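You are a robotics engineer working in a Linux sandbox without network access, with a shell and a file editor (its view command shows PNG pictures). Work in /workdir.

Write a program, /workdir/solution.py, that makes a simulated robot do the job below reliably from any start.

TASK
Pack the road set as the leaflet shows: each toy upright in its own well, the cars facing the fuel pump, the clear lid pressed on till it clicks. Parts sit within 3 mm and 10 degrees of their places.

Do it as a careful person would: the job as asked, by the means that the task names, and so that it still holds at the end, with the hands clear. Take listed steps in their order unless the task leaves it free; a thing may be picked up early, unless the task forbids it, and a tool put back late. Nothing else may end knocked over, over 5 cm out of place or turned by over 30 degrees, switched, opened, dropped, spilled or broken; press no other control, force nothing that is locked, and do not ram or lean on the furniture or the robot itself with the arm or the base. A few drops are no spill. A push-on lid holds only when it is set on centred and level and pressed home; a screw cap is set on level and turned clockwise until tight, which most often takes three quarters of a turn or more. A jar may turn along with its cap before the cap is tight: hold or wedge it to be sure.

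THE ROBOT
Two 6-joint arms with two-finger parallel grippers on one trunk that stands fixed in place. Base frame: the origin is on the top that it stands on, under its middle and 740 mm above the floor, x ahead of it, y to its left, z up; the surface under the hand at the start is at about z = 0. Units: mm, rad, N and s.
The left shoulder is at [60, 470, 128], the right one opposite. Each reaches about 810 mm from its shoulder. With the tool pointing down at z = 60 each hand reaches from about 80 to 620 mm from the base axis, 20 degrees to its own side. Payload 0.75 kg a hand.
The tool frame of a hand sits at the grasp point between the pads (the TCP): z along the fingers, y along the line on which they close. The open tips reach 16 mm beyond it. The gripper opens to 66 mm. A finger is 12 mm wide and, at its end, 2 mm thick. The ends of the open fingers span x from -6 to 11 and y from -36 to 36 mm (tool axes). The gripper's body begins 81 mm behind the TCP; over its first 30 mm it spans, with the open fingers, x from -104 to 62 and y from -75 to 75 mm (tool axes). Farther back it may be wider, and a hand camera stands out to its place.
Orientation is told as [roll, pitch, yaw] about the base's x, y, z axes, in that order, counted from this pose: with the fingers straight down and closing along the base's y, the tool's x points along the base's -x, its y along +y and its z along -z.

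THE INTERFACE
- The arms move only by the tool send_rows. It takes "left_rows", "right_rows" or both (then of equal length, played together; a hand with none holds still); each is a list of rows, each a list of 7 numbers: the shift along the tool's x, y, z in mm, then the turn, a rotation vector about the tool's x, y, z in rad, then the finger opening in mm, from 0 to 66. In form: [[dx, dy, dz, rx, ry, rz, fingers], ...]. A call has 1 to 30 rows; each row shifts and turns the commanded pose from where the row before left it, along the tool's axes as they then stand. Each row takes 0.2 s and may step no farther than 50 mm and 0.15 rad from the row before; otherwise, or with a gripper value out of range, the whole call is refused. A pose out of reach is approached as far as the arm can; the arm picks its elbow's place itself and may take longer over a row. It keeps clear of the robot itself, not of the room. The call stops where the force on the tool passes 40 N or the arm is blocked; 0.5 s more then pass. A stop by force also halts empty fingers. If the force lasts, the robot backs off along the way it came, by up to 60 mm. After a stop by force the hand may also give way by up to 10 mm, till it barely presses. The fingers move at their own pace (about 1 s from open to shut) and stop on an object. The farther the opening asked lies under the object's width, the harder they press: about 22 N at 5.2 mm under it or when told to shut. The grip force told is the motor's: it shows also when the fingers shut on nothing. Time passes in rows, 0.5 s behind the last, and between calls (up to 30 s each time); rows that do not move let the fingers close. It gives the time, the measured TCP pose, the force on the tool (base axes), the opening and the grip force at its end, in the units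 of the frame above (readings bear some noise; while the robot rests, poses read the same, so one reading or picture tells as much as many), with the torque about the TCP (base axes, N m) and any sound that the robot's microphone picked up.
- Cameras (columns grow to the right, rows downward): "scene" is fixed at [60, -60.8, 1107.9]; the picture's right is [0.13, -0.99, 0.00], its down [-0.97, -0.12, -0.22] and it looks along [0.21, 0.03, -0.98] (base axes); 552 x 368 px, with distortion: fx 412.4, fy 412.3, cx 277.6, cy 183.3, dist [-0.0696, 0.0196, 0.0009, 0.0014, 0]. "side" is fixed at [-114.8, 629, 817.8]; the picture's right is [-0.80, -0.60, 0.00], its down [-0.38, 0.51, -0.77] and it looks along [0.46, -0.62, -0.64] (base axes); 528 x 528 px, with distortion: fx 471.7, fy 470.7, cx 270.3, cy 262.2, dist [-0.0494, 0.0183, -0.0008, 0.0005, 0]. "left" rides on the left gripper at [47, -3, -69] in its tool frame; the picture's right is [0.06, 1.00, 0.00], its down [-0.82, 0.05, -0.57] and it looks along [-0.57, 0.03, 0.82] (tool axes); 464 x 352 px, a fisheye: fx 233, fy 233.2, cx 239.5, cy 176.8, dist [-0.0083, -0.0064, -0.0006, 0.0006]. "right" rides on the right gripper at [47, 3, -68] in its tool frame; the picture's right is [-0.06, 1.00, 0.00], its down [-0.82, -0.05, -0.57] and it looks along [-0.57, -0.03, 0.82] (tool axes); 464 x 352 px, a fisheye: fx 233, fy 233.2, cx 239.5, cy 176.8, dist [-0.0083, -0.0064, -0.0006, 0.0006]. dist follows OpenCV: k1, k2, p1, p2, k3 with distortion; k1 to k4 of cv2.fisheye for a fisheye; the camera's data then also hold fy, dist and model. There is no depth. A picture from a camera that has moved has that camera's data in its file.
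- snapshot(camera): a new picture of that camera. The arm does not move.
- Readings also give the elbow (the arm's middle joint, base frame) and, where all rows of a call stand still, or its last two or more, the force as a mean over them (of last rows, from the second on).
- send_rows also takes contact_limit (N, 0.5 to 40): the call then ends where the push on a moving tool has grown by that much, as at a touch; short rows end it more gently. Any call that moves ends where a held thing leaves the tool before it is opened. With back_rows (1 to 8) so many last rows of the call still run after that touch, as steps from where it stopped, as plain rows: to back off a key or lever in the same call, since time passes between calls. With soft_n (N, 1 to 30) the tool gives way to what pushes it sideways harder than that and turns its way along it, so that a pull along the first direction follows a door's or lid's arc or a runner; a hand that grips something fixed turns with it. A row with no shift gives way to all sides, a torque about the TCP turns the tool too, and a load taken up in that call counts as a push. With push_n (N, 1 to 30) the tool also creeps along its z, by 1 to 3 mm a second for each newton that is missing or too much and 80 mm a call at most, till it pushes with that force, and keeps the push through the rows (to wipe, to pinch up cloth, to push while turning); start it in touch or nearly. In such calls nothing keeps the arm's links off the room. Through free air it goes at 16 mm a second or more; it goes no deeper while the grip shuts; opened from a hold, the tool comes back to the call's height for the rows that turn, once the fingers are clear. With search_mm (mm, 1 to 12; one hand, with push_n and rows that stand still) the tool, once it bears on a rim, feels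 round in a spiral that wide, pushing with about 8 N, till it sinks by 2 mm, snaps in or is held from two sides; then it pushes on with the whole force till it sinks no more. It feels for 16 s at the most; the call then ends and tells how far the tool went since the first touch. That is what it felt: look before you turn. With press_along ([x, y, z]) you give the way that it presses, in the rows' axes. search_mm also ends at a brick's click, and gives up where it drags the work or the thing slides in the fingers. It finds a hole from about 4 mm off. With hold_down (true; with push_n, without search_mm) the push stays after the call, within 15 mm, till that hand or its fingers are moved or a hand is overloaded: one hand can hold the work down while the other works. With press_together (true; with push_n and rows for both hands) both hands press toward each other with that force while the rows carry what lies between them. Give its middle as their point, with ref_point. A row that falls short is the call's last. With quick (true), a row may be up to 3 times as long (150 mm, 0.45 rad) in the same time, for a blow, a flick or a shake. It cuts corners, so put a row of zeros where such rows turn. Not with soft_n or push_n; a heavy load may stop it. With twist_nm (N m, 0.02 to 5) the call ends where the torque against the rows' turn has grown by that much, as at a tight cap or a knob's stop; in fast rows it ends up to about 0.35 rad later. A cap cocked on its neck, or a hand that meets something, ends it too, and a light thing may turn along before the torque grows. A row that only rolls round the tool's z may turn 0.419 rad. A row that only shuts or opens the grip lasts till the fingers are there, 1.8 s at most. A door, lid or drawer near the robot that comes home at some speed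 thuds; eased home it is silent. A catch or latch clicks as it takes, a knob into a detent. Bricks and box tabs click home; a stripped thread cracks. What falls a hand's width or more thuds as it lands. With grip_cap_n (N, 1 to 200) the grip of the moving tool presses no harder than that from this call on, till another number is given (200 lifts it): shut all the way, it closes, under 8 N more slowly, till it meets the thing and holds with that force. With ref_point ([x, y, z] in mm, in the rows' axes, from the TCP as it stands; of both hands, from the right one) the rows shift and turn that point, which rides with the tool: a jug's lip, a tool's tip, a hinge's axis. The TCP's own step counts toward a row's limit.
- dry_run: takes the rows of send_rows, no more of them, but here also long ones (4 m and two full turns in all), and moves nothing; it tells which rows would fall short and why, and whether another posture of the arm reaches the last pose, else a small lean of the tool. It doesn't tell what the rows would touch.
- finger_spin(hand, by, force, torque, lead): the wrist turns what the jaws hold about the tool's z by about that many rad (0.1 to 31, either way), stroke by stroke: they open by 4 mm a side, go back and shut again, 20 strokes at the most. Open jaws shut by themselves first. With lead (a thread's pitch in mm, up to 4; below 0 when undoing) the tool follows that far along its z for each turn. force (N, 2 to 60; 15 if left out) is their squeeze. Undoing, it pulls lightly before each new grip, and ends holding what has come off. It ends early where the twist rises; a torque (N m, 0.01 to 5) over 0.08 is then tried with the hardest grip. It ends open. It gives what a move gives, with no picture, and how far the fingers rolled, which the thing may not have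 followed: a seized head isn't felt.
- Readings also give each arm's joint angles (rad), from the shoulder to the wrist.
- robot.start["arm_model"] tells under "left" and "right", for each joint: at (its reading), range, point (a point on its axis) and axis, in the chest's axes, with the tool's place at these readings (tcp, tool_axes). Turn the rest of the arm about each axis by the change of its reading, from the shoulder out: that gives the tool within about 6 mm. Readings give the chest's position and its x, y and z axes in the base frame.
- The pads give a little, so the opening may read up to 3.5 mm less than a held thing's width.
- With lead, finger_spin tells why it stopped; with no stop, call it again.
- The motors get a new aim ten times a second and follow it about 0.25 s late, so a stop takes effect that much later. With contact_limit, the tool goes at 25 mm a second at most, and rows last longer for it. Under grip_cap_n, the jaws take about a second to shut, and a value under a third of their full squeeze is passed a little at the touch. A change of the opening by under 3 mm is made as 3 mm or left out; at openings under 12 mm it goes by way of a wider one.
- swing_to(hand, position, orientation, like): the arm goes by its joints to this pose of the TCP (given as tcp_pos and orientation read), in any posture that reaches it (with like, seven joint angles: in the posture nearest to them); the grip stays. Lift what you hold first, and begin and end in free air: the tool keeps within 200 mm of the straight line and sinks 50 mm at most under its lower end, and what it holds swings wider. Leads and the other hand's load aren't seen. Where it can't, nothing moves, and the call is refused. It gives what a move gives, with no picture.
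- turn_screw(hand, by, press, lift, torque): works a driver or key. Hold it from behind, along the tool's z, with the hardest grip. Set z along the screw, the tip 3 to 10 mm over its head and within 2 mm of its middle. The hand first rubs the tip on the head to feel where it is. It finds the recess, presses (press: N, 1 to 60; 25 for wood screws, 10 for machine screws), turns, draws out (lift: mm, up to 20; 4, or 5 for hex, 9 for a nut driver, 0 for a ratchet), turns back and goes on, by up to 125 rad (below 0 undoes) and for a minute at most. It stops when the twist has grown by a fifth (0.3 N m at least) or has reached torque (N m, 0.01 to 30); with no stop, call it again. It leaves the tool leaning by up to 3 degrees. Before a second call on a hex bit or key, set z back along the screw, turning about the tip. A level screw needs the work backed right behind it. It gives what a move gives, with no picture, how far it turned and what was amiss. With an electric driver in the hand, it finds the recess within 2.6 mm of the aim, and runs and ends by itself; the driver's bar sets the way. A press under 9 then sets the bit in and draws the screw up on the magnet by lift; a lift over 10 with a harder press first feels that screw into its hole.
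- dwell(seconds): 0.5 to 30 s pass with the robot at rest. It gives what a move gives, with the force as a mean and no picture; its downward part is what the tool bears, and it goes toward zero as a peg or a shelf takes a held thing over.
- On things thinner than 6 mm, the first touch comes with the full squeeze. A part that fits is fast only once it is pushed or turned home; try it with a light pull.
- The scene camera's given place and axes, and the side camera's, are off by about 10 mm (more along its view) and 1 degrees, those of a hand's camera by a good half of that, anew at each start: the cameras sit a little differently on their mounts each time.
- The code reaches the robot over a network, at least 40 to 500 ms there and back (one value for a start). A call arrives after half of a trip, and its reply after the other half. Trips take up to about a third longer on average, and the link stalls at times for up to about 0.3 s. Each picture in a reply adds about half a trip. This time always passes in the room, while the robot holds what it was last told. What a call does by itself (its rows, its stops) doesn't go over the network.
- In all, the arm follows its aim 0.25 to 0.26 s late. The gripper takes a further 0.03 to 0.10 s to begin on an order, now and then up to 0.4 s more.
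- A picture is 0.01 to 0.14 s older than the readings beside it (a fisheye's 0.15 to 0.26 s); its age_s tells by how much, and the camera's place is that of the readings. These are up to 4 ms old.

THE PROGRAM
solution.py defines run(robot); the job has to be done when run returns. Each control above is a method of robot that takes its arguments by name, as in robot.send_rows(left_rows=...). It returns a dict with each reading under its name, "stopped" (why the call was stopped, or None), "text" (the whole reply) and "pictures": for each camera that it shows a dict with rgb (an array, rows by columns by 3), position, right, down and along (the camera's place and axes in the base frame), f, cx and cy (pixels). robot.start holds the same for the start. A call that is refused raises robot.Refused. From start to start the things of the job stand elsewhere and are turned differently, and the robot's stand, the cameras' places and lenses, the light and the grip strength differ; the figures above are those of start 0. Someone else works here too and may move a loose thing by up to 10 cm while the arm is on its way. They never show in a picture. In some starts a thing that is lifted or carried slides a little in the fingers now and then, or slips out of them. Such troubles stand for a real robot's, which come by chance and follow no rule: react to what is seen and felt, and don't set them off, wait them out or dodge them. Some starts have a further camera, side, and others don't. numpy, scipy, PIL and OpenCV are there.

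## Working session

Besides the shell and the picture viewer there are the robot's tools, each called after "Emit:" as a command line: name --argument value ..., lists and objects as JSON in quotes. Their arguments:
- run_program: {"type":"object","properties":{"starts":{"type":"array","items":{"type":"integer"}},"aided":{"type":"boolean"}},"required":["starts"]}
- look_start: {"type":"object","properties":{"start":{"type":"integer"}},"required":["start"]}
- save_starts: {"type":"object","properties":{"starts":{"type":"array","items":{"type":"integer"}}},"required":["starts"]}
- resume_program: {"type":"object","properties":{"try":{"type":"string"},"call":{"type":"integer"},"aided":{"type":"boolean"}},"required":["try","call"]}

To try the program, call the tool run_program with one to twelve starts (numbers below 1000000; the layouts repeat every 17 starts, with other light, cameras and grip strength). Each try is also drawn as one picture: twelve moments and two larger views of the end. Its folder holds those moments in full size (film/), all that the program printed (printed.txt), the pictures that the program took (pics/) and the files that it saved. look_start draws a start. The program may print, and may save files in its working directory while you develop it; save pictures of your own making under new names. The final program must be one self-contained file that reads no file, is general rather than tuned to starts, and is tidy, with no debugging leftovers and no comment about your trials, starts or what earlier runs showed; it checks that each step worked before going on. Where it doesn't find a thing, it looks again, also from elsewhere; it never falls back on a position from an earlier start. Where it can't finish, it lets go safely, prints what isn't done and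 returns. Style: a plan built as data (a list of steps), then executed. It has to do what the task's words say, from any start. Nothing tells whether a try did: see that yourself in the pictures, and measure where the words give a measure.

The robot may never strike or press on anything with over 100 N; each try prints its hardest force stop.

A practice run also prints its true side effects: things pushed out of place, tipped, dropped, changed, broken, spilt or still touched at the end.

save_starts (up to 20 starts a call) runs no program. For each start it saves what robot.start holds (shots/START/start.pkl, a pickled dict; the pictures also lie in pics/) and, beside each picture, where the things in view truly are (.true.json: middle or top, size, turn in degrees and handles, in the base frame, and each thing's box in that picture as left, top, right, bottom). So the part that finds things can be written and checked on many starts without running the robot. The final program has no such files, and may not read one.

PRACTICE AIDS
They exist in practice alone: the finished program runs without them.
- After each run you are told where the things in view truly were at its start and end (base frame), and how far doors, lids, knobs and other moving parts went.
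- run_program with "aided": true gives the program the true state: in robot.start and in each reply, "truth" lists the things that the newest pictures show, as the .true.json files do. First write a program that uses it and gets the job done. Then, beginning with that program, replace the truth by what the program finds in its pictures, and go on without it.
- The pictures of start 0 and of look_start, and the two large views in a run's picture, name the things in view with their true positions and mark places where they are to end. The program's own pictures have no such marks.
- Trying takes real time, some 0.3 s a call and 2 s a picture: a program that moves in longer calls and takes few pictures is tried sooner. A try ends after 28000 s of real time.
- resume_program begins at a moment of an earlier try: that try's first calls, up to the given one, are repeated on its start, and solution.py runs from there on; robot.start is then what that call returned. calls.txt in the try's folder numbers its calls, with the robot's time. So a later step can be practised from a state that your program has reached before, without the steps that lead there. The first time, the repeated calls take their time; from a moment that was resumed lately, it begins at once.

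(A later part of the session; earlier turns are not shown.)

```bash
cd /workdir && ls && wc -l src/*.py
```

```text
an1.py
an10.py
an2.py
an3.py
an4.py
an5.py
an6.py
an7.py
an8.py
an9.py
b1.py
b10.py
b11.py
b12.py
b13.py
b14.pkl
b14.py
b15.py
b16.py
b2.py
b3.py
b4.py
b5.py
b6.py
b7.py
b8.py
b9.py
ball.py
build.sh
c1.py
c10.py
c11.py
c12.py
c13.py
c14.py
c15.py
c2.py
c3.py
c4.py
c5.py
c6.py
c7.py
c8.py
c9.py
cal5.pkl
cal6.pkl
cam0.py
cases.py
cases_013_start12.pkl
cases_013_start2.pkl
cases_013_start3.pkl
cases_013_start8.pkl
close.pkl
col.pkl
cross.pkl
d1.py
d2.py
d3.py
d4.py
d5.py
db.py
dc.py
des.py
des2.py
dev.py
dims.pkl
dp.py
dr1.py
dr2.py
drops17.pkl
dropsA.pkl
ds.py
e1.py
e2.py
e20.py
e21.py
e22.py
e23.py
e3.py
e4.py
e5.py
e6.py
e7.py
e8.py
e9.py
ed.py
ends.py
fin.py
final.sh
final_019.py
final_021.py
final_029.py
final_030.py
fing.pkl
good_014.py
good_015.py
good_018.py
gr.py
h1.py
h2.py
h3.py
h4.py
k1.py
keep.pkl
kin0.py
l0.py
l1.py
l2.py
l3.py
l3b.py
l4.py
l5.py
l6.py
l7.py
lib.py
lib_old.py
lint.py
load.py
m1.py
m2.py
m3.py
mg.py
mont.py
n1.py
p1.py
p2.py
p3.py
p4.py
p5.py
p6.py
pics
plot.py
pm.py
poses0.pkl
q1.py
rl.py
runs
sc1.py
shots
solution.py
sp.py
sr.py
src
src_v1
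src_v2
src_v3
src_v4
src_v5
src_v6
src_v7
src_v8
src_v9
start0
su.py
sv.py
t1.py
t2.py
tab.py
tl.pkl
tl.py
tr.py
tray0.py
v
w1.py
w2.py
w3.py
world18.pkl
world20.pkl
world21.pkl
world23.pkl
world25.pkl
world26.pkl
world31.pkl
world32.pkl
xlib.py
   112 src/10_geometry.py
   192 src/20_pictures.py
    47 src/22_colours.py
   181 src/25_shapes.py
   160 src/30_base.py
   107 src/35_toys.py
   211 src/40_arm.py
    52 src/45_calibration.py
   180 src/50_world.py
   238 src/55_search.py
   255 src/60_planner.py
   539 src/70_packer.py
    51 src/90_main.py
  2325 total
```

```bash
cd /workdir && cat src/40_arm.py
```

```text
# ---------------------------------------------------------------- the arms

OPEN = 66.0
WRIST_TO_TOOL = np.array([[0.0, 0, 1], [0, 1, 0], [-1, 0, 0]])
JOINT_LOW = np.array([-2.9, -1.6, 0.55, -2.9, 0.2, -2.93])
JOINT_HIGH = np.array([2.9, 1.15, 3.0, 2.9, 2.13, 2.93])
# A joint rests SAG per N m of weight beyond its aim, and trails it by its friction.
SAG = np.array([0, 2.5, 2.1, 5.0, 3.0, 0]) * 1e-3
FRICTION = np.array([5.3, 3.3, 2.7, 2.0, 2.0, 4.3]) * 1e-3
FRICTION_PER_LOAD = np.array([0, 1.25, 1.2, 3.0, 3.0, 0]) * 1e-3
LINK_MASSES = np.array([0.79, 0.32, 0.41, 0.12, 0.85])


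class Arm:
    """Kinematics, calibration and friction-compensated motion of one arm.

    Joint angles and poses are the true ones: what is read, plus the calibrated offsets."""

    def __init__(self, robot, name):
        self.robot, self.name = robot, name
        start = robot.start
        model = start["arm_model"][name]
        points = np.array(model["point"])
        self.side = 1 if points[0, 1] > 0 else -1
        self.shoulder = points[1] + start["chest position"]
        self.upper, self.fore = np.linalg.norm(points[[3, 5]] - points[[1, 3]], axis=1)
        self.hand = np.linalg.norm(model["tcp"] - points[5])
        self.crank = np.arctan2((points[3] - points[1]) @ unit((points[5] - points[1]) * [1, 1, 0]),
                                points[3, 2] - points[1, 2]) - model["at"][1]
        self.offsets = np.zeros(6)
        self.white = self.held = self.grip = self.taken_from = None
        self.reply = start
        self.opening = OPEN
        self.anchored = self.clicked = False
        self.aim = self.goal = self.joints
        self.trail = np.zeros(6)
        first = start["pictures"].get(name) or robot.snapshot(camera=name)["pictures"][name]
        self.mount = self.read_mount = inv(self.pose) @ Picture(first).pose

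    # Kinematics.

    def links(self, q):
        """Elbow, wrist, tool pose and joint axes for joint angles (one set or a stack)."""
        q = np.asarray(q, float)
        waist = axis_turns(2, q[..., 0])
        elbow = self.shoulder + (waist @ axis_turns(1, q[..., 1] + self.crank))[..., 2] * self.upper
        fore = waist @ axis_turns(1, q[..., 1] + q[..., 2] - np.pi / 2)
        wrist = elbow + fore[..., 0] * self.fore
        bent = fore @ axis_turns(0, q[..., 3]) @ axis_turns(1, q[..., 4])
        tool = frames(bent @ axis_turns(0, q[..., 5]) @ WRIST_TO_TOOL, wrist + bent[..., 0] * self.hand)
        axes = [waist[..., 2], waist[..., 1], waist[..., 1], fore[..., 0], bent[..., 1], bent[..., 0]]
        return elbow, wrist, tool, axes

    def forward(self, q):
        return self.links(q)[2]

    def inverse(self, pose):
        """Joint angles for a tool pose (one or a stack), with the elbow up."""
        wrist = pose[..., :3, 3] - pose[..., :3, 2] * self.hand - self.shoulder
        out = np.hypot(wrist[..., 0], wrist[..., 1])
        far = np.hypot(out, wrist[..., 2])
        a, b = self.upper, self.fore
        waist = np.arctan2(wrist[..., 1], wrist[..., 0])
        at_shoulder = np.arccos(np.clip((a * a + far * far - b * b) / (2 * a * far), -1, 1))
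        shoulder = np.arctan2(out, wrist[..., 2]) - at_shoulder - self.crank
        elbow = np.arccos(np.clip((far * far - a * a - b * b) / (2 * a * b), -1, 1)) + self.crank
        fore = axis_turns(2, waist) @ axis_turns(1, shoulder + elbow - np.pi / 2)
        rest = np.swapaxes(fore, -1, -2) @ pose[..., :3, :3] @ WRIST_TO_TOOL.T
        return np.stack([waist, shoulder, elbow, np.arctan2(rest[..., 1, 0], -rest[..., 2, 0]),
                         np.arccos(np.clip(rest[..., 0, 0], -1, 1)), np.arctan2(rest[..., 0, 1], rest[..., 0, 2])], -1)

    def room(self, q):
        """How far the joints stay from their limits (rad); below 0 they are out of range."""
        read = q - self.offsets
        return np.minimum(read - JOINT_LOW, JOINT_HIGH - read).min(-1)

    def within_reach(self, pose, margin=0.05):
        """The pose, drawn toward the shoulder and lowered a little if the arm needs that."""
        inward = unit((self.shoulder - pose[:3, 3]) * [1, 1, 0]) - 0.3 * Z
        trials = np.array([shift(inward * way) @ pose for way in range(0, 130, 10)])
        return trials[np.minimum(self.room(self.inverse(trials)), margin).argmax()]

    def slack(self, q):
        """Each joint's sag under the arm's weight, and its friction (rad)."""
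        elbow, wrist, tool, axes = self.links(q)
        pivots = [self.shoulder, self.shoulder, elbow, wrist, wrist, wrist]
        centres = np.array([self.shoulder + 0.7 * (elbow - self.shoulder), elbow + 0.35 * (wrist - elbow),
                            elbow + 0.84 * (wrist - elbow), wrist + 45 * tool[:3, 2], wrist + 95 * tool[:3, 2]])
        torque = np.zeros(6)
        for j in range(1, 6):
            lever = LINK_MASSES[j - 1:] @ (centres[j - 1:] - pivots[j])
            torque[j] = -9.81e-3 * (axes[j][0] * lever[1] - axes[j][1] * lever[0])
        return SAG * torque, FRICTION + FRICTION_PER_LOAD * abs(torque)

    # Readings.

    @property
    def joints(self):
        turn = Rotation.from_euler("xyz", self.reply[f"{self.name}_orientation"]).as_matrix()
        return self.inverse(frame(turn, self.reply[f"{self.name}_tcp_pos"]) @ TOOL_DOWN) + self.offsets

    @property
    def pose(self):
        return self.forward(self.joints)

    @property
    def width(self):
        return self.reply[f"{self.name}_width"]

    @property
    def stretched(self):
        """Whether the elbow is nearly straight, or folded the wrong way."""
        return self.reply[f"{self.name}_joint angles"][3] < self.crank + 0.1

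    def look(self):
        picture = Picture(self.robot.snapshot(camera=self.name)["pictures"][self.name])
        picture.arm, picture.opening, picture.white = self, self.width, self.white
        picture.joints, picture.pose = self.joints - self.offsets, self.pose @ self.mount
        return picture

    # Motion.

    def heed(self, reply):
        self.reply = reply
        heard = str(reply.get("heard"))
        if self.held and self.held.name == "lid" and ("snap" in heard or "click" in heard):
            self.clicked = True
        if reply["stopped"]:
            self.goal, self.aim, self.anchored = self.joints, self.joints - self.offsets, False
            raise Trouble(f"the {self.name} arm was stopped: {reply['stopped']}")

    def restate_aim(self):
        """Give the motors their aim outright: rows only add to it, and the robot clips it near its limits."""
        pose = self.forward(self.aim)
        angles = Rotation.from_matrix((pose @ TOOL_DOWN)[:3, :3]).as_euler("xyz")
        self.heed(self.robot.swing_to(hand=self.name, position=pose[:3, 3].tolist(), orientation=angles.tolist(),
                                      like=self.reply[f"{self.name}_joint angles"]))

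    def anchor(self):
        """Give the motors a known aim, right where the arm is."""
        self.goal, self.trail = self.joints, np.zeros(6)
        self.aim = self.goal - self.offsets - self.slack(self.goal)[0]
        self.restate_aim()
        self.anchored = True

    def row_to(self, q):
        """The row that takes the joints to q, aiming ahead by their friction."""
        sag, friction = self.slack(q)
        self.trail = np.clip(self.trail + (q - self.goal) / 0.0015, -1, 1)
        aim = q - self.offsets - sag + self.trail * friction
        row = difference(self.forward(self.aim), self.forward(aim)).tolist() + [float(self.opening)]
        self.goal, self.aim = q, aim
        return row

    def send(self, rows, **options):
        for first in range(0, len(rows), 30):
            self.heed(self.robot.send_rows(**{f"{self.name}_rows": rows[first:first + 30]}, **options))

    def run(self, path, speed=34.0, rest=0):
        """Move through joint positions at speed mm a row, then stand for some rows."""
        rows = []
        for q in path:
            start = self.goal
            poses = self.forward(np.linspace(start, q, 9))
            length = 8 * np.linalg.norm(np.diff(poses[:, :3, 3], axis=0), axis=1).max()
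            turn = 8 * np.linalg.norm(rotvec(poses[:-1].transpose(0, 2, 1) @ poses[1:]), axis=1).max()
            count = int(np.ceil(max(length / speed, turn / min(0.115, speed / 120), 1e-6)))
            rows += [self.row_to(start + (q - start) * (i + 1) / count) for i in range(count)]
        self.send(rows + [[0.0] * 6 + [float(self.opening)]] * rest)

    def line(self, poses, step, start=None):
        """Joint positions along straight lines through the poses, from the start or else from the present goal."""
        path, start = [], self.forward(self.goal) if start is None else start
        for pose in poses:
            change = difference(start, pose)
            length, turn = np.linalg.norm(change[:3]), np.linalg.norm(change[3:])
            count = int(np.ceil(max(length / step, turn / min(0.1, step / 80), 1e-6)))
            path += [self.inverse(between(start, pose, (i + 1) / count)) for i in range(count)]
            start = pose
        return path

    def rise(self, height, **options):
        """Go straight up, and then a little toward the shoulder where the reach ends."""
        start = self.forward(self.goal)
        self.move(*(self.within_reach(shift(Z * height * part) @ start, 0) for part in (1 / 3, 2 / 3, 1)), **options)

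    def move(self, *poses, speed=20.0, rest=0):
        """Move along straight lines through tool poses."""
        path = self.line(poses, speed * 0.98)
        least_room = min(self.room(self.goal) - 0.01, -0.05)
        if self.room(np.array(path)).min() < least_room or abs(np.diff([self.goal] + path, axis=0)).max() > 0.9:
            raise Trouble("a move is out of the arm's reach")
        self.run(path, speed, rest)

    def bend_elbow(self):
        """Bend a stretched elbow the usual way.

        Rows could fold it either way; with the hand tipped in to the wrist's limit, only the usual bend follows."""
        fold, tip = np.array([[0, -0.5, 1, 0, -0.5, 0], [0, 0, 0, 0, 1, 0]])
        straight = self.goal + fold * (self.crank - self.goal[2])
        tipped = straight + tip * (JOINT_HIGH[4] + 0.17 - straight[4])
        self.run([straight, tipped, tipped + 0.6 * fold + 0.3 * tip, straight + 0.6 * fold], speed=10, rest=1)
        self.anchor()
        if self.stretched:
            raise Trouble(f"the {self.name} elbow would not bend")

    def set_fingers(self, opening, **options):
        self.opening = float(np.clip(opening, 0, OPEN))
        self.send([[0.0] * 6 + [self.opening]] * 2, **options)
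```

```bash
cd /workdir && cat src/70_packer.py src/90_main.py
```

```text
# ---------------------------------------------------------------- the robot at work

# Where each hand looks over the table from: tool place, yaw and reach-out (degrees).
SURVEY_VIEWS = {
    "right": [((120, -170, 200), 0, -10), ((370, -60, 180), 0, 15), ((370, -300, 180), 0, 15),
              ((220, -300, 190), 60, -10), ((330, -460, 150), 75, 20), ((380, -440, 170), 105, 0),
              ((380, -220, 190), 165, -10), ((180, -230, 190), -150, 20), ((430, -340, 160), 180, -10)],
    "left": [((370, 280, 200), -135, 0), ((130, 180, 160), -90, 20), ((160, -10, 200), 15, -10),
             ((370, 150, 190), 0, 10), ((280, 300, 190), 0, 0)],
}
KNOWN = np.array([0.15, 0.15, 3, 120, 120, 5])
GRIPPED = np.array([2, 4, 1.6, 90, 45, 90])
BASE_SURE = 0.46
SAFE_HEIGHT = 78.0


class Packer:
    """Does the steps of the job. Each step checks its outcome and raises Trouble if it fails."""

    def __init__(self, robot):
        self.robot = robot
        self.arms = [Arm(robot, "right"), Arm(robot, "left")]
        self.world = World(self.arms)
        self.work_place = np.array([300.0, 0, 0])
        self.random = np.random.default_rng(0)
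        self.troubled = self.inspected = False

    # Moving and looking.

    def travel(self, arm, pose):
        """Take an arm and its load to a tool pose over the toys' heads, with the other arm out of the way."""
        for other in self.arms:
            if other is not arm:
                self.park(other)
        self.fly(arm, pose)

    def fly(self, arm, pose):
        points = hand_points(arm.width if arm.held else arm.opening)
        if arm.held:
            points = np.vstack([points, apply(arm.grip, arm.held.shape.cover)])
        up, down = (SAFE_HEIGHT - apply(end, points)[:, 2].min() for end in (arm.forward(arm.goal), pose))
        if up > 4:
            arm.rise(up)
        above = arm.within_reach(shift(Z * down) @ pose, 0) if down > 4 else pose
        path = route(arm, arm.inverse(above), points, self.world.floors + self.world.obstacles(arm.held))
        arm.run(path, rest=1)
        if arm.room(arm.goal) > 0.02:
            with suppress(self.robot.Refused):
                arm.restate_aim()
        if down > 4:
            arm.move(shift(Z * down / 2) @ pose, pose, speed=12, rest=1)

    def park(self, arm):
        if abs(arm.goal - arm.inverse(parked(arm))).max() > 0.1:
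            self.fly(arm, parked(arm))

    def look(self, arm):
        picture = arm.look()
        picture.hide_fingers(inv(arm.mount))
        return picture

    def look_from(self, arm, pose):
        if arm.pose[2, 3] < SAFE_HEIGHT:
            arm.rise(SAFE_HEIGHT + 16 - arm.pose[2, 3])
        arm.opening = OPEN
        self.travel(arm, arm.within_reach(pose))
        return self.look(arm)

    def look_at(self, point):
        """Pictures of a place from three sides, each time other ones, with whichever hand gets there best."""
        pictures = []
        for yaw in (self.random.uniform(0, 120) + np.array([0, 120, 240])) * DEG:
            choices = []
            for arm, reach_out, back, height in itertools.product(self.arms, (-20, 0, 20), (50, 90), (135, 180, 225)):
                pose = tool_pose(point * [1, 1, 0] + frame(Z * yaw)[:3, 0] * -back + Z * height, yaw, reach_out * DEG)
                q = arm.inverse(pose)
                if arm.room(q) > 0.05 and clearance(arm, q[None], hand_points(OPEN), self.world.obstacles())[0] > 15:
                    way = np.linalg.norm(arm.pose[:3, 3] - point)
                    choices.append((abs(reach_out) / 20 + back / 40 + height / 10 + way / 150, arm, pose))
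            if choices:
                pictures.append(self.look_from(*min(choices, key=lambda choice: choice[0])[1:]))
        return pictures

    def overview(self):
        return Picture(self.robot.snapshot(camera="scene")["pictures"]["scene"])

    # Getting ready.

    def clear_the_view(self):
        for arm in self.arms:
            arm.anchor()
            if arm.stretched:
                arm.bend_elbow()
            arm.rise(max(240 - arm.pose[2, 3], 0), speed=30)
        for arm in self.arms:
            self.park(arm)

    def locate_base(self):
        """The base's rough pose: from the scene camera, or else from the hands' cameras."""
        for arm in [None] + self.arms:
            picture = self.look_from(arm, tool_pose([300, arm.side * 90, 230], 0)) if arm else self.overview()
            middle = inv(picture.pose) @ shift(340, 0, BASE_TOP)
            seen, count, in_view = search_base(picture, middle, 170, np.arange(0, 360, 5) * DEG)
            note("locate", count=count, share=count / (in_view + 1))  #DEV
            if count > max(200, in_view / 2):
                return level_base(picture.pose @ seen)
        raise Trouble("the base is nowhere to be seen")

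    def sight_for_calibration(self, arm, base):
        """Pictures of the base from several sides with its pose in each, and the tool's pose in the camera's frame."""
        pictures = []
        for view in CALIBRATION_VIEWS:
            self.travel(arm, calibration_pose(arm, base, view))
            pictures.append(arm.look())
        self.park(arm)
        fingers, _ = find_fingers(pictures, inv(arm.read_mount))
        sightings = []
        for picture in pictures:
            picture.hide_fingers(fingers)
            guess = inv(picture.pose) @ base
            seen, count, in_view = search_base(picture, guess, 100, np.arange(-16, 17, 4) * DEG, (-15, 15))
            if count > 0.6 * in_view:
                sightings.append((picture, seen))
        return sightings, fingers

    def calibrate(self):
        """Learn where the hands and their cameras truly are, by looking at the base."""
        before = self.locate_base()
        sightings, fingers = zip(*(self.sight_for_calibration(arm, before) for arm in self.arms))
        if np.linalg.norm(difference(before, self.locate_base()) * [1, 1, 0, 0, 0, 150]) > 4:
            raise Trouble("the base has been moved")
        if min(map(len, sightings)) < 4:
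            raise Trouble("the base shows too seldom in the hands' cameras")
        fits, pose, misfits = solve_calibration(sum(sightings, []), dict(zip(self.arms, fingers)))
        note("cal", fits={a.name: (f[0], f[1], a.read_mount) for a, f in fits.items()}, base=pose, misfit=misfits.max(), white=[base_white(s) for s in sightings])  #DEV
        if np.median(misfits) > 1.5:
            raise Trouble("the sightings of the base do not agree")
        for arm, seen in zip(self.arms, sightings):
            arm.goal = arm.goal + fits[arm][0] - arm.offsets
            (arm.offsets, arm.mount), arm.white = fits[arm], base_white(seen)
        self.world.base = Thing("base", BASE_BLOCK, pose)

    def survey_pictures(self, turn=0.0):
        """Pictures of the whole table; each view is turned where the arm allows it."""
        pictures = []
        for arm in self.arms:
            for at, yaw, reach_out in SURVEY_VIEWS[arm.name]:
                usual, varied = (tool_pose(at, (yaw + by) * DEG, reach_out * DEG) for by in (0, turn))
                pictures.append(self.look_from(arm, varied if arm.room(arm.inverse(varied)) > 0.05 else usual))
        return pictures

    def survey(self):
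        """Find the toys, the lid and what stands around them."""
        world, pictures = self.world, self.survey_pictures(self.random.uniform(-25, 25) if self.world.mat else 0)
        if not find_scenery(world, pictures):
            raise Trouble("the mat, the leaflet or the plant does not show")
        hints = self.take_stock(pictures)
        if not world.lid:
            raise Trouble("the lid is nowhere to be seen")
        world.unexplored, world.lid_place = None, frame(Z * heading(world.lid.pose), [*world.lid.pose[:2, 3], MAT_TOP])
        self.seek_missing(hints)
        note("survey", world=dump(world), missing=world.missing(), merit=min(t.merit for t in world.toys))  #DEV

    # Keeping track.

    def measure_base(self, picture):
        """The base's pose in a picture, near its known place, and the share that fits (None if it hardly shows)."""
        world = self.world
        held = [Thing("load", arm.held.shape, arm.pose @ arm.grip) for arm in self.arms if arm.held]
        seen, share = follow_rims(picture, world.base.pose, [toy for toy in world.toys if toy.well] + held)
        note("base", pose=picture.pose @ seen, was=world.base.pose, share=share)  #DEV
        return picture.pose @ seen, share

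    def sight_base(self, picture):
        """Bring the base's place up to date from a close picture; gives its pose as that arm sees it."""
        pose, share = self.measure_base(picture)
        if share is not None and share < BASE_SURE:
            raise Trouble("the base is not where it was")
        self.world.move_base(pose)
        return pose

    def follow_base(self, pictures):
        """Look for the base in case it has been moved, and set the pictures that show it well right by it."""
        world = self.world
        rims = apply(world.base.pose, RIM_POINTS)
        shares = {picture: sample(picture.clear, picture.pixels(rims)).mean() for picture in pictures}
        showing = [picture for picture in pictures if shares[picture] > 0.3]
        showing.sort(key=lambda picture: -shares[picture] / np.linalg.norm(picture.pose[:3, 3] - rims.mean(0)))
        for search in (False, True):
            for picture in showing[:3]:
                if search:
                    guess = inv(picture.pose) @ world.base.pose
                    seen, count, _ = search_base(picture, guess, 140, np.arange(-48, 49, 4) * DEG)
                    note("search base", count=count, pose=difference(world.base.pose, picture.pose @ seen))  #DEV
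                    if count > 100:
                        world.move_base(picture.pose @ seen)
                pose, share = self.measure_base(picture)
                if (share or 0) > BASE_SURE + 0.1:
                    world.move_base(pose)
                    for other in showing:
                        pose, share = self.measure_base(other)
                        if (share or 0) > BASE_SURE:
                            other.pose = world.base.pose @ inv(pose) @ other.pose
                    return

    def track(self, toy, pictures):
        """Check a resting toy against pictures and refine its pose; None if too little of it shows."""
        kind, views = toy.shape, views_of(self.world, toy.shape, toy.centre, pictures, toy, 3)
        if max((shown(toy, view) for view in views), default=0) < 0.5:
            return None
        fits = [judge(kind, toy.pose, views, SEATED if toy.well else KNOWN, reaches=(6, 4, 3, 2, 2))]
        if fits[0][1] < SURE + 0.16 and not toy.well:
            nearby = climb(kind, [toy.pose] * 6, views, [5, 5, 0, 0, 0, 0.15], (6, 3, 1, 1))
            fits.append(judge(kind, nearby, views, KNOWN))
        pose, merit = max(fits, key=lambda fit: fit[1])
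        note("track", name=toy.name, pose=pose, was=toy.pose, merit=merit, packed=bool(toy.well), views=len(views))  #DEV
        there = bool(merit > (FAINT if len(views) == 1 else SURE - 0.06))
        if toy.well:
            return there and bool(np.linalg.norm(apply(pose, kind.centre) - toy.centre) < 4)
        if there:
            toy.pose = pose
        return there

    def take_stock(self, pictures):
        """Bring the world up to date with new pictures: forget the toys that are gone, and find the missing.

        Gives the names and places of those that may have shown, the likeliest first."""
        world = self.world
        self.follow_base(pictures)
        if world.lid and self.track(world.lid, pictures) is False:
            world.lid = find_lid(world, pictures) or world.lid
        if world.lid_covers_base():
            self.inspected = False
            return []
        for toy in [toy for toy in world.toys if self.track(toy, pictures) is False]:
            world.forget(toy)
        hints = find_toys(world, pictures)
        for toy in world.toys:
            toy.well = toy.well or world.well_under(toy)
        world.move_base(world.base.pose)
        world.lid = world.lid or find_lid(world, pictures)
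        note("stock", world=dump(world), missing=world.missing(), hints=hints)  #DEV
        return [(name, place) for _, name, place in sorted(hints, key=lambda hint: -hint[0]) if name in world.missing()]

    def seek_missing(self, hints):
        """Look for the missing toys: from close by where pictures have hinted at them, and all over the table."""
        world = self.world
        for turn in (0, 25, -25):
            if turn and world.missing() and not world.lid_covers_base():
                hints = self.take_stock(self.survey_pictures(turn))
            looks_left = 3
            for name, place in hints:
                if looks_left and name in world.missing() and distances(place[None], world.toys, 9)[0] > 8:
                    looks_left -= 1
                    self.take_stock(self.look_at(place))

    def look_over(self, places):
        """Take stock at some places, and then look for whatever is missing."""
        self.seek_missing(self.take_stock([picture for place in places for picture in self.look_at(place)]))

    def sight_held(self, picture, lowest=-np.inf):
        """Measure how the held thing sits in the fingers; gives its pose."""
        arm = picture.arm
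        toy, kind, pose, pinch = arm.held, arm.held.shape, arm.pose @ arm.grip, arm.pose @ shift(CONTACT)
        alike = [other for other in self.world.toys if other.shape.colour == kind.colour and other is not toy]
        views = [View(picture, without_things(picture, alike), lowest)]
        found, merit = judge(kind, pose, views, GRIPPED, reaches=(5, 4, 3, 2, 2), axes=pinch)
        found = found if merit > FAINT else pose
        note("held", name=toy.name, pose=found, was=pose, merit=merit, merits=[merit], tool=arm.pose, lowest=lowest)  #DEV
        toy.pose, arm.grip = found, inv(arm.pose) @ found
        return found

    # Picking and placing.

    def pick(self, transfer):
        """Look at the toy from above, pinch it and lift it."""
        arm, toy = transfer.arm, transfer.toy
        self.work_place = toy.centre
        in_toy = inv(toy.pose) @ transfer.source @ transfer.grasp
        tool = toy.pose @ in_toy
        rise = max(SAFE_HEIGHT + 4 - apply(tool, CONTACT)[2], 45)
        if self.track(toy, [self.look_from(arm, shift(Z * rise) @ tool)]) is False:
            raise Trouble(f"the {toy.name} is not where it was")
        tool = toy.pose @ in_toy
        arm.opening = min(transfer.width + transfer.gap, OPEN)
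        arm.move(shift(Z * (rise - 8)) @ tool, speed=8, rest=2)
        arm.move(shift(Z * 28) @ tool, shift(Z * 14) @ tool, tool, speed=12, rest=1)
        note("at", want=tool, got=arm.pose, miss=difference(tool, arm.pose))  #DEV
        arm.set_fingers(0)
        note("grip", width=arm.width, want=transfer.width)  #DEV
        if not -4.5 < arm.width - transfer.width < 5.5:
            self.world.snags.append(tool)
            self.world.forget(toy)
            raise Trouble(f"the fingers missed the {toy.name}")
        grip = inv(arm.pose) @ toy.pose @ in_toy @ inv(transfer.grasp)
        arm.held, arm.grip = toy, shift(-Y * apply(grip @ transfer.grasp, CONTACT)[1]) @ grip
        arm.taken_from, toy.well = arm.pose @ arm.grip, None
        arm.rise(rise, speed=16)

    def release(self, arm, gap):
        arm.held = None
        arm.set_fingers(arm.width + gap)
        arm.rise(50, speed=14, rest=1)

    def set_down(self, arm, target):
        """Stand or lay the held toy on the table or the mat."""
        toy = arm.held
        self.travel(arm, shift(Z * 20) @ target @ inv(arm.grip))
        self.work_place = target[:3, 3]
        self.sight_held(self.look(arm))
        tool = target @ inv(arm.grip)
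        arm.move(shift(Z * 8) @ tool, tool, speed=6, rest=1)
        toy.pose = target
        self.release(arm, PICK_GAP + 2)

    def check_hold(self, arm, lowest=-np.inf):
        """From one picture: the base's pose, and the held thing's pose in the base's frame."""
        picture = self.look(arm)
        base = self.sight_base(picture)
        return base, inv(base) @ self.sight_held(picture, lowest)

    def push_home(self, arm, well, turn):
        """Lower the held toy the rest of the way into its well; tells whether it is in."""
        for _ in range(2):
            miss = difference(well.seat, self.check_hold(arm, BASE_TOP + 0.5)[1] @ inv(turn))
            note("seat", off=miss)  #DEV
            if miss[2] > WELL_DEPTH - 3 or np.hypot(*miss[:2]) > 6 or np.hypot(*miss[3:5]) > 12 * DEG:
                break
            arm.rise(min(1 - miss[2], -0.5), speed=3, rest=1)
            if miss[2] < WELL_DEPTH - 5 - 0.6 * well.overhang:
                return True
        arm.grip = inv(arm.pose) @ shift(-Z * max(miss[2] - WELL_DEPTH, 0)) @ arm.pose @ arm.grip
        return False

    def leave_in_well(self, arm, well):
        toy, world = arm.held, self.world
        toy.well, toy.pose = well, world.base.pose @ well.seat
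        self.release(arm, RELEASE_GAP + 2)
        note("released", name=toy.name)  #DEV
        picture = self.look(arm)
        in_base = inv(self.sight_base(picture)) @ picture.pose
        picture.pose = world.base.pose @ in_base
        if self.track(toy, [picture]) is False:
            raise Trouble(f"the {toy.name} does not sit in its well")

    def insert(self, arm, well, target):
        """Tip the held toy into its well, steering by the hand's camera."""
        world = self.world
        turn = inv(world.base.pose @ well.seat) @ target
        for attempt in range(3):
            entries = best_entries(world, arm, well, turn)
            if not entries:
                break
            entry = entries[attempt % len(entries)]
            self.travel(arm, shift(Z * 4) @ world.base.pose @ entry[0] @ inv(arm.grip))
            self.work_place = apply(world.base.pose, well.seat[:3, 3])
            base, _ = self.check_hold(arm)
            note("hover", off=difference(entry[0], _), tilt=rotvec(entry[0] @ inv(turn)), lag=difference(arm.forward(arm.goal), arm.pose), entry=entry, base=base)  #DEV
            tools = base @ entry @ inv(arm.grip)
            arm.run(arm.line(tools[:2], 5) + arm.line(tools[1:], 2.5, tools[1]), rest=1)
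            note("down", force=arm.reply[f"{arm.name}_contact_force"], lag=arm.pose[:3, 3] - arm.forward(arm.goal)[:3, 3])  #DEV
            if self.push_home(arm, well, turn):
                self.leave_in_well(arm, well)
                return
            arm.rise(25, speed=6)
        world.snags.append(target @ inv(arm.grip))
        raise Trouble(f"the {arm.held.name} would not go into its well")

    def leave_aside(self, arm):
        """Set the held toy down in the open; as it may topple there, it has to be found anew."""
        toy = arm.held
        self.set_down(arm, best_set_down(self.world, arm))
        self.world.forget(toy)

    def clear_away(self, toy):
        """Move an awkwardly placed toy into the open, or else the nearest of its neighbours that can be taken."""
        world, self.work_place = self.world, toy.centre
        for other in sorted(world.toys, key=lambda other: np.linalg.norm(other.centre - toy.centre)):
            transfer = np.linalg.norm(other.centre - toy.centre) < 65 and best_rescue(world, self.arms, other)
            if transfer:
                note("plan", name=other.name, arm=transfer.arm.name, cost=transfer.cost, well=False, width=transfer.width, tool=transfer.source @ transfer.grasp, source=transfer.source, rescue=transfer.gap)  #DEV
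                self.pick(transfer)
                self.leave_aside(transfer.arm)
                self.look_over([self.work_place])
                return
        world.forget(toy)
        raise Trouble(f"there is no way to take the {toy.name}")

    def pack(self, well):
        """Bring a toy into the well, setting it down on the way where it needs another grip or the other arm.

        What lies loose on the base comes first."""
        world = self.world
        for _ in range(8):
            if well not in world.empty_wells():
                return
            toys = world.strays()[:1] or [toy for toy in world.toys if toy.name == well.toy and not toy.well]
            if not toys:
                raise Trouble(f"the {well.toy} is nowhere to be seen")
            transfer = best_transfer(world, self.arms, toys, well) if toys[0].name == well.toy else None
            if transfer is None:
                self.clear_away(toys[0])
                continue
            note("plan", name=well.toy, arm=transfer.arm.name, cost=transfer.cost, well=bool(transfer.well), width=transfer.width, tool=transfer.target @ transfer.grasp, source=transfer.source)  #DEV
            self.pick(transfer)
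            if transfer.well:
                self.insert(transfer.arm, well, transfer.target)
            else:
                self.set_down(transfer.arm, transfer.target)
        raise Trouble(f"the {well.toy} did not get to its well")

    def pack_next(self, wells, number):
        """Fill the far wells of a leaflet's step first, so that the near toys are not in the way."""
        eye = apply(inv(self.world.base.pose), self.arms[0].shoulder)
        self.pack(sorted(wells, key=lambda well: -np.linalg.norm(well.seat[:3, 3] - eye))[number])

    def inspect(self):
        """Look the packed base over from all sides, and pack again whatever does not sit in its well."""
        world = self.world
        for _ in range(3):
            self.work_place = world.base.pose[:3, 3]
            self.look_over(apply(world.base.pose, np.array([-65 * X, 65 * X])))
            self.inspected = not world.empty_wells()
            if self.inspected:
                return
            for well in world.empty_wells():
                self.pack(well)
        raise Trouble("not all toys sit in their wells")

    # The lid.

    def take_lid(self, target):
        """Lift the lid by its handle, in a grip with which it can be brought to a pose."""
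        transfer = best_lid_transfer(self.world, self.arms, target)
        note("plan", name="lid", arm=transfer.arm.name, cost=transfer.cost, well=True, width=transfer.width, tool=transfer.target @ transfer.grasp, source=transfer.source)  #DEV
        self.pick(transfer)
        return transfer.arm, transfer.target

    def carry_lid(self, arm, target):
        """Bring the held lid to a pose on a level path over the toys' heads."""
        arm.move(*lid_path(arm.forward(arm.goal) @ arm.grip, target)[1:] @ inv(arm.grip), speed=14, rest=2)

    def put_lid_back(self, arm):
        def room(place):
            return arm.room(arm.inverse(lid_path(arm.pose @ arm.grip, place) @ inv(arm.grip))).min()

        place = max((self.world.lid_place @ frame(Z * turn) for turn in (0, np.pi)), key=room)
        self.carry_lid(arm, place)
        self.world.lid.pose = place
        self.release(arm, PICK_GAP)

    def seat_lid(self, arm, rest):
        """Lower the held lid over the base's wall, steering by the hand's camera; rest is in the base's frame."""
        hover = shift(Z * 17) @ rest
        self.carry_lid(arm, self.world.base.pose @ shift(Z * (LID_CARRY - BASE_TOP - LID_REST)) @ rest)
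        self.work_place = self.world.base.pose[:3, 3]
        for width in (1, 1.5, 1, 2):
            for _ in range(3):
                base, pose = self.check_hold(arm)
                miss = difference(hover, pose)
                note("lid hover", off=miss)  #DEV
                if (abs(miss) < [2.5, 2.5, 7, 1.2 * DEG, DEG, 0.6 * DEG]).all():
                    break
                steps = [base @ shift(Z * height) @ hover for height in (max(miss[2], 3), 0)]
                arm.move(*(step @ inv(arm.grip) for step in steps), speed=6, rest=2)
            steps = [base @ shift(offset) @ rest for offset in LID_ENTRY * [width, width, 1]]
            arm.move(*(step @ inv(arm.grip) for step in steps), speed=2.5, rest=2)
            miss = difference(rest, self.check_hold(arm)[1])
            note("lid seat", off=miss, force=arm.reply[f"{arm.name}_contact_force"])  #DEV
            if miss[2] < 2.5 and np.hypot(*miss[:2]) < 2.5:
                return
            arm.rise(16, speed=4, rest=2)
        raise Trouble("the lid would not go over the base's wall")

    def press_lid(self, arm):
        """Press the lid down till it clicks, and ease off. The soft arm pushes outward, so it aims a little inward."""
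        way = unit(0.15 * unit((arm.shoulder - arm.pose[:3, 3]) * [1, 1, 0]) - Z) @ arm.pose[:3, :3]
        still, deeper = [0.0] * 7, [*way, 0.0, 0.0, 0.0, 0.0]
        presses = [([still] * 12, dict(push_n=30, press_along=way.tolist())), ([deeper] * 6 + [still] * 3, {})]
        for rows, options in presses * 2:
            if not arm.clicked:
                arm.send(rows, **options)
                note("press", text=arm.reply["text"], heard=arm.reply.get("heard"))  #DEV
        arm.send([still] * 10, push_n=1, press_along=way.tolist())
        arm.anchor()
        if not arm.clicked:
            raise Trouble("the lid did not click")

    def close_lid(self):
        """Set the lid on and press it home. If it has fallen onto the toys, take it off and look them over first."""
        world = self.world
        if any(arm.clicked for arm in self.arms):
            return
        if world.lid_covers_base():
            self.put_lid_back(self.take_lid(world.lid_place)[0])
        if not self.inspected or world.empty_wells():
            self.inspect()
        arm, target = self.take_lid(world.base.pose @ shift(Z * LID_REST))
        self.seat_lid(arm, inv(world.base.pose) @ target)
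        self.press_lid(arm)
        self.release(arm, PICK_GAP)

    # After trouble, and at the end.

    def free_hands(self):
        """Bring the hands up and set down what they still hold; gives the places where things may have changed."""
        world, places = self.world, [self.work_place]
        for arm in self.arms:
            if not arm.anchored:
                arm.send([[0.0] * 6 + [arm.opening]] * 3)
                places[0] = self.work_place = arm.pose[:3, 3]
            if arm.held and (arm.width < 2.5 or arm.clicked):
                world.forget(arm.held)
                arm.held.pose, arm.held = arm.pose @ arm.grip, None
            if not arm.held and arm.opening == 0:
                arm.set_fingers(max(arm.width, 20) + RELEASE_GAP)
            if not arm.anchored:
                with suppress(Trouble):
                    arm.rise(45, speed=10, rest=1)
                arm.anchor()
            if arm.held and arm.held is world.lid:
                self.put_lid_back(arm)
            elif arm.held:
                self.leave_aside(arm)
                places.append(self.work_place)
        return places

    def recover(self):
        """Empty the hands and look at what has happened."""
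        places = self.free_hands()
        if self.world.lid_place is not None and not any(arm.clicked for arm in self.arms):
            self.look_over(places)

    def withdraw(self):
        self.free_hands()
        for arm in self.arms:
            self.park(arm)


# ---------------------------------------------------------------- the plan

@dataclass
class Step:
    """A step of the plan: the Packer's method that does it, how often to try, and whether the rest depends on it."""
    title: str
    action: callable
    arguments: tuple = ()
    tries: int = 4
    essential: bool = True


def make_plan():
    plan = [Step("clear the view", Packer.clear_the_view),
            Step("calibrate on the base", Packer.calibrate),
            Step("survey the table", Packer.survey)]
    for picture, wells in enumerate(LEAFLET, 2):
        for number in range(len(wells)):
            plan.append(Step(f"pack toy {number + 1} of the leaflet's step {picture}", Packer.pack_next,
                             (wells, number), tries=6, essential=False))
    return plan + [Step("check that each toy sits in its well", Packer.inspect),
                   Step("press the lid on", Packer.close_lid, tries=8)]


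def attempt(packer, step):
    """Do a step, recovering from trouble between tries; tells whether it worked."""
    for _ in range(step.tries):
        try:
            if packer.troubled:
                packer.recover()
            packer.troubled = False
            step.action(packer, *step.arguments)
            return True
        except Exception as trouble:
            packer.troubled = True
            print(f"{step.title}: {trouble}")
            note("trouble", text=str(trouble), trace=None if isinstance(trouble, Trouble) else traceback.format_exc())  #DEV
    return False


def run(robot):
    packer = Packer(robot)
    plan = make_plan()
    for number, step in enumerate(plan):
        if not attempt(packer, step) and step.essential:
            print("Not done:", "; ".join(step.title for step in plan[number:]))
            print("Toys not packed:", ", ".join(well.toy for well in packer.world.empty_wells()) or "none")
            break
    else:
        print("The set is packed and the lid has clicked home.")
    attempt(packer, Step("take the hands away", Packer.withdraw))
```

```bash
cd /workdir && ls runs | tail -30; cat runs/030_start794394/printed.txt; ls runs/030_start794394; wc -l runs/030_start794394/calls.txt
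```

```text
028_start1703
028_start457
029_start1703
029_start1737
029_start457
029_start619
029_start637
029_start655
029_start673
029_start691
029_start709
029_start727
029_start745
029_start763
030_start25655
030_start276481
030_start284230
030_start380097
030_start464087
030_start509750
030_start56398
030_start622665
030_start662507
030_start794394
030_start797269
030_start965880
031_start25655
031_start276481
031_start284230
031_start794394
pack toy 2 of the leaflet's step 2: the right arm was stopped: stopped in row 26 (right hand): the held thing left the tool; the commanded pose is now the measured one
pack toy 4 of the leaflet's step 2: row 11 steps farther than a row can; nothing moved
pack toy 3 of the leaflet's step 6: the right arm was stopped: stopped in row 6 (right hand): the held thing left the tool; the commanded pose is now the measured one
The set is packed and the lid has clicked home.
calls.txt
film
film.png
pics
printed.txt
solution.py
590 runs/030_start794394/calls.txt
```

```bash
cd /workdir && cut -c1-260 runs/030_start794394/calls.txt | sed -n '1,3p;150,290p'
```

```text
1 0.8 s swing_to
2 1.9 s send_rows
3 2.7 s swing_to
150 274.9 s send_rows
151 276.7 s send_rows
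152 277.9 s send_rows
153 282.6 s send_rows
154 283.4 s swing_to
155 284.9 s send_rows
156 285.0 s snapshot
157 291.4 s send_rows
158 291.5 s snapshot
159 292.9 s send_rows
160 294.1 s send_rows
161 296.1 s send_rows
162 296.1 s snapshot
163 298.8 s send_rows
164 299.5 s swing_to
165 299.6 s snapshot
166 301.0 s send_rows
167 302.8 s send_rows
168 303.9 s send_rows
169 305.1 s send_rows
170 306.3 s send_rows
171 307.8 s send_rows
172 308.6 s swing_to
173 310.1 s send_rows
174 310.2 s snapshot
175 316.7 s send_rows
176 316.7 s snapshot
177 318.2 s send_rows
178 319.3 s send_rows
179 321.3 s send_rows
180 321.4 s snapshot
181 329.2 s send_rows
182 330.0 s swing_to
183 336.1 s send_rows
184 336.9 s swing_to
185 338.1 s send_rows
186 338.1 s snapshot
187 339.5 s send_rows
188 341.7 s send_rows
189 343.0 s send_rows
190 344.8 s send_rows
191 346.0 s send_rows
192 352.6 s send_rows
193 353.7 s send_rows
194 354.5 s swing_to
195 356.4 s send_rows
196 356.5 s snapshot
197 358.3 s send_rows
198 359.5 s send_rows
199 361.4 s send_rows
200 362.6 s send_rows
201 363.8 s send_rows
202 365.3 s send_rows
203 366.1 s swing_to
204 366.1 s snapshot
205 372.8 s send_rows
206 375.1 s send_rows
207 375.9 s swing_to
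208 375.9 s snapshot
209 380.5 s send_rows
210 381.3 s swing_to
211 381.3 s snapshot
212 386.5 s send_rows
213 387.3 s swing_to
214 393.4 s send_rows
215 394.2 s swing_to
216 394.2 s snapshot
217 395.6 s send_rows
218 398.0 s send_rows
219 399.2 s send_rows
220 400.9 s send_rows
221 402.1 s send_rows
222 404.4 s send_rows
223 406.4 s send_rows
224 406.5 s snapshot
225 408.1 s send_rows
226 409.7 s send_rows
227 411.8 s send_rows
228 413.0 s send_rows
229 415.4 s send_rows
230 416.3 s send_rows
231 419.4 s swing_to
232 423.7 s send_rows
233 424.5 s swing_to
234 424.5 s snapshot
235 431.1 s send_rows
236 433.5 s send_rows
237 434.2 s swing_to
238 434.3 s snapshot
239 438.9 s send_rows
240 439.6 s swing_to
241 439.7 s snapshot
242 444.1 s send_rows
243 444.9 s swing_to
244 448.2 s send_rows
245 449.0 s swing_to
246 449.0 s snapshot
247 453.6 s send_rows
248 454.4 s swing_to
249 454.4 s snapshot
250 461.4 s send_rows
251 462.2 s swing_to
252 462.2 s snapshot
253 463.6 s send_rows
254 466.0 s send_rows
255 467.1 s send_rows
256 468.9 s send_rows
257 474.9 s send_rows
258 475.6 s swing_to
259 477.6 s send_rows
260 477.6 s snapshot
261 479.4 s send_rows
262 480.8 s send_rows
263 482.8 s send_rows
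264 484.6 s send_rows
265 491.2 s send_rows
266 491.9 s send_rows
267 492.7 s swing_to
268 492.7 s snapshot
269 494.2 s send_rows
270 496.3 s send_rows
271 497.5 s send_rows
272 499.2 s send_rows
273 500.4 s send_rows
274 506.8 s send_rows
275 507.5 s swing_to
276 509.4 s send_rows
277 509.5 s snapshot
278 511.3 s send_rows
279 512.5 s send_rows
280 514.4 s send_rows
281 515.8 s send_rows
282 519.8 s send_rows
283 520.5 s swing_to
284 520.6 s snapshot
285 522.0 s send_rows
286 524.0 s send_rows
287 525.1 s send_rows
288 526.9 s send_rows
289 528.1 s send_rows
290 534.4 s send_rows
```

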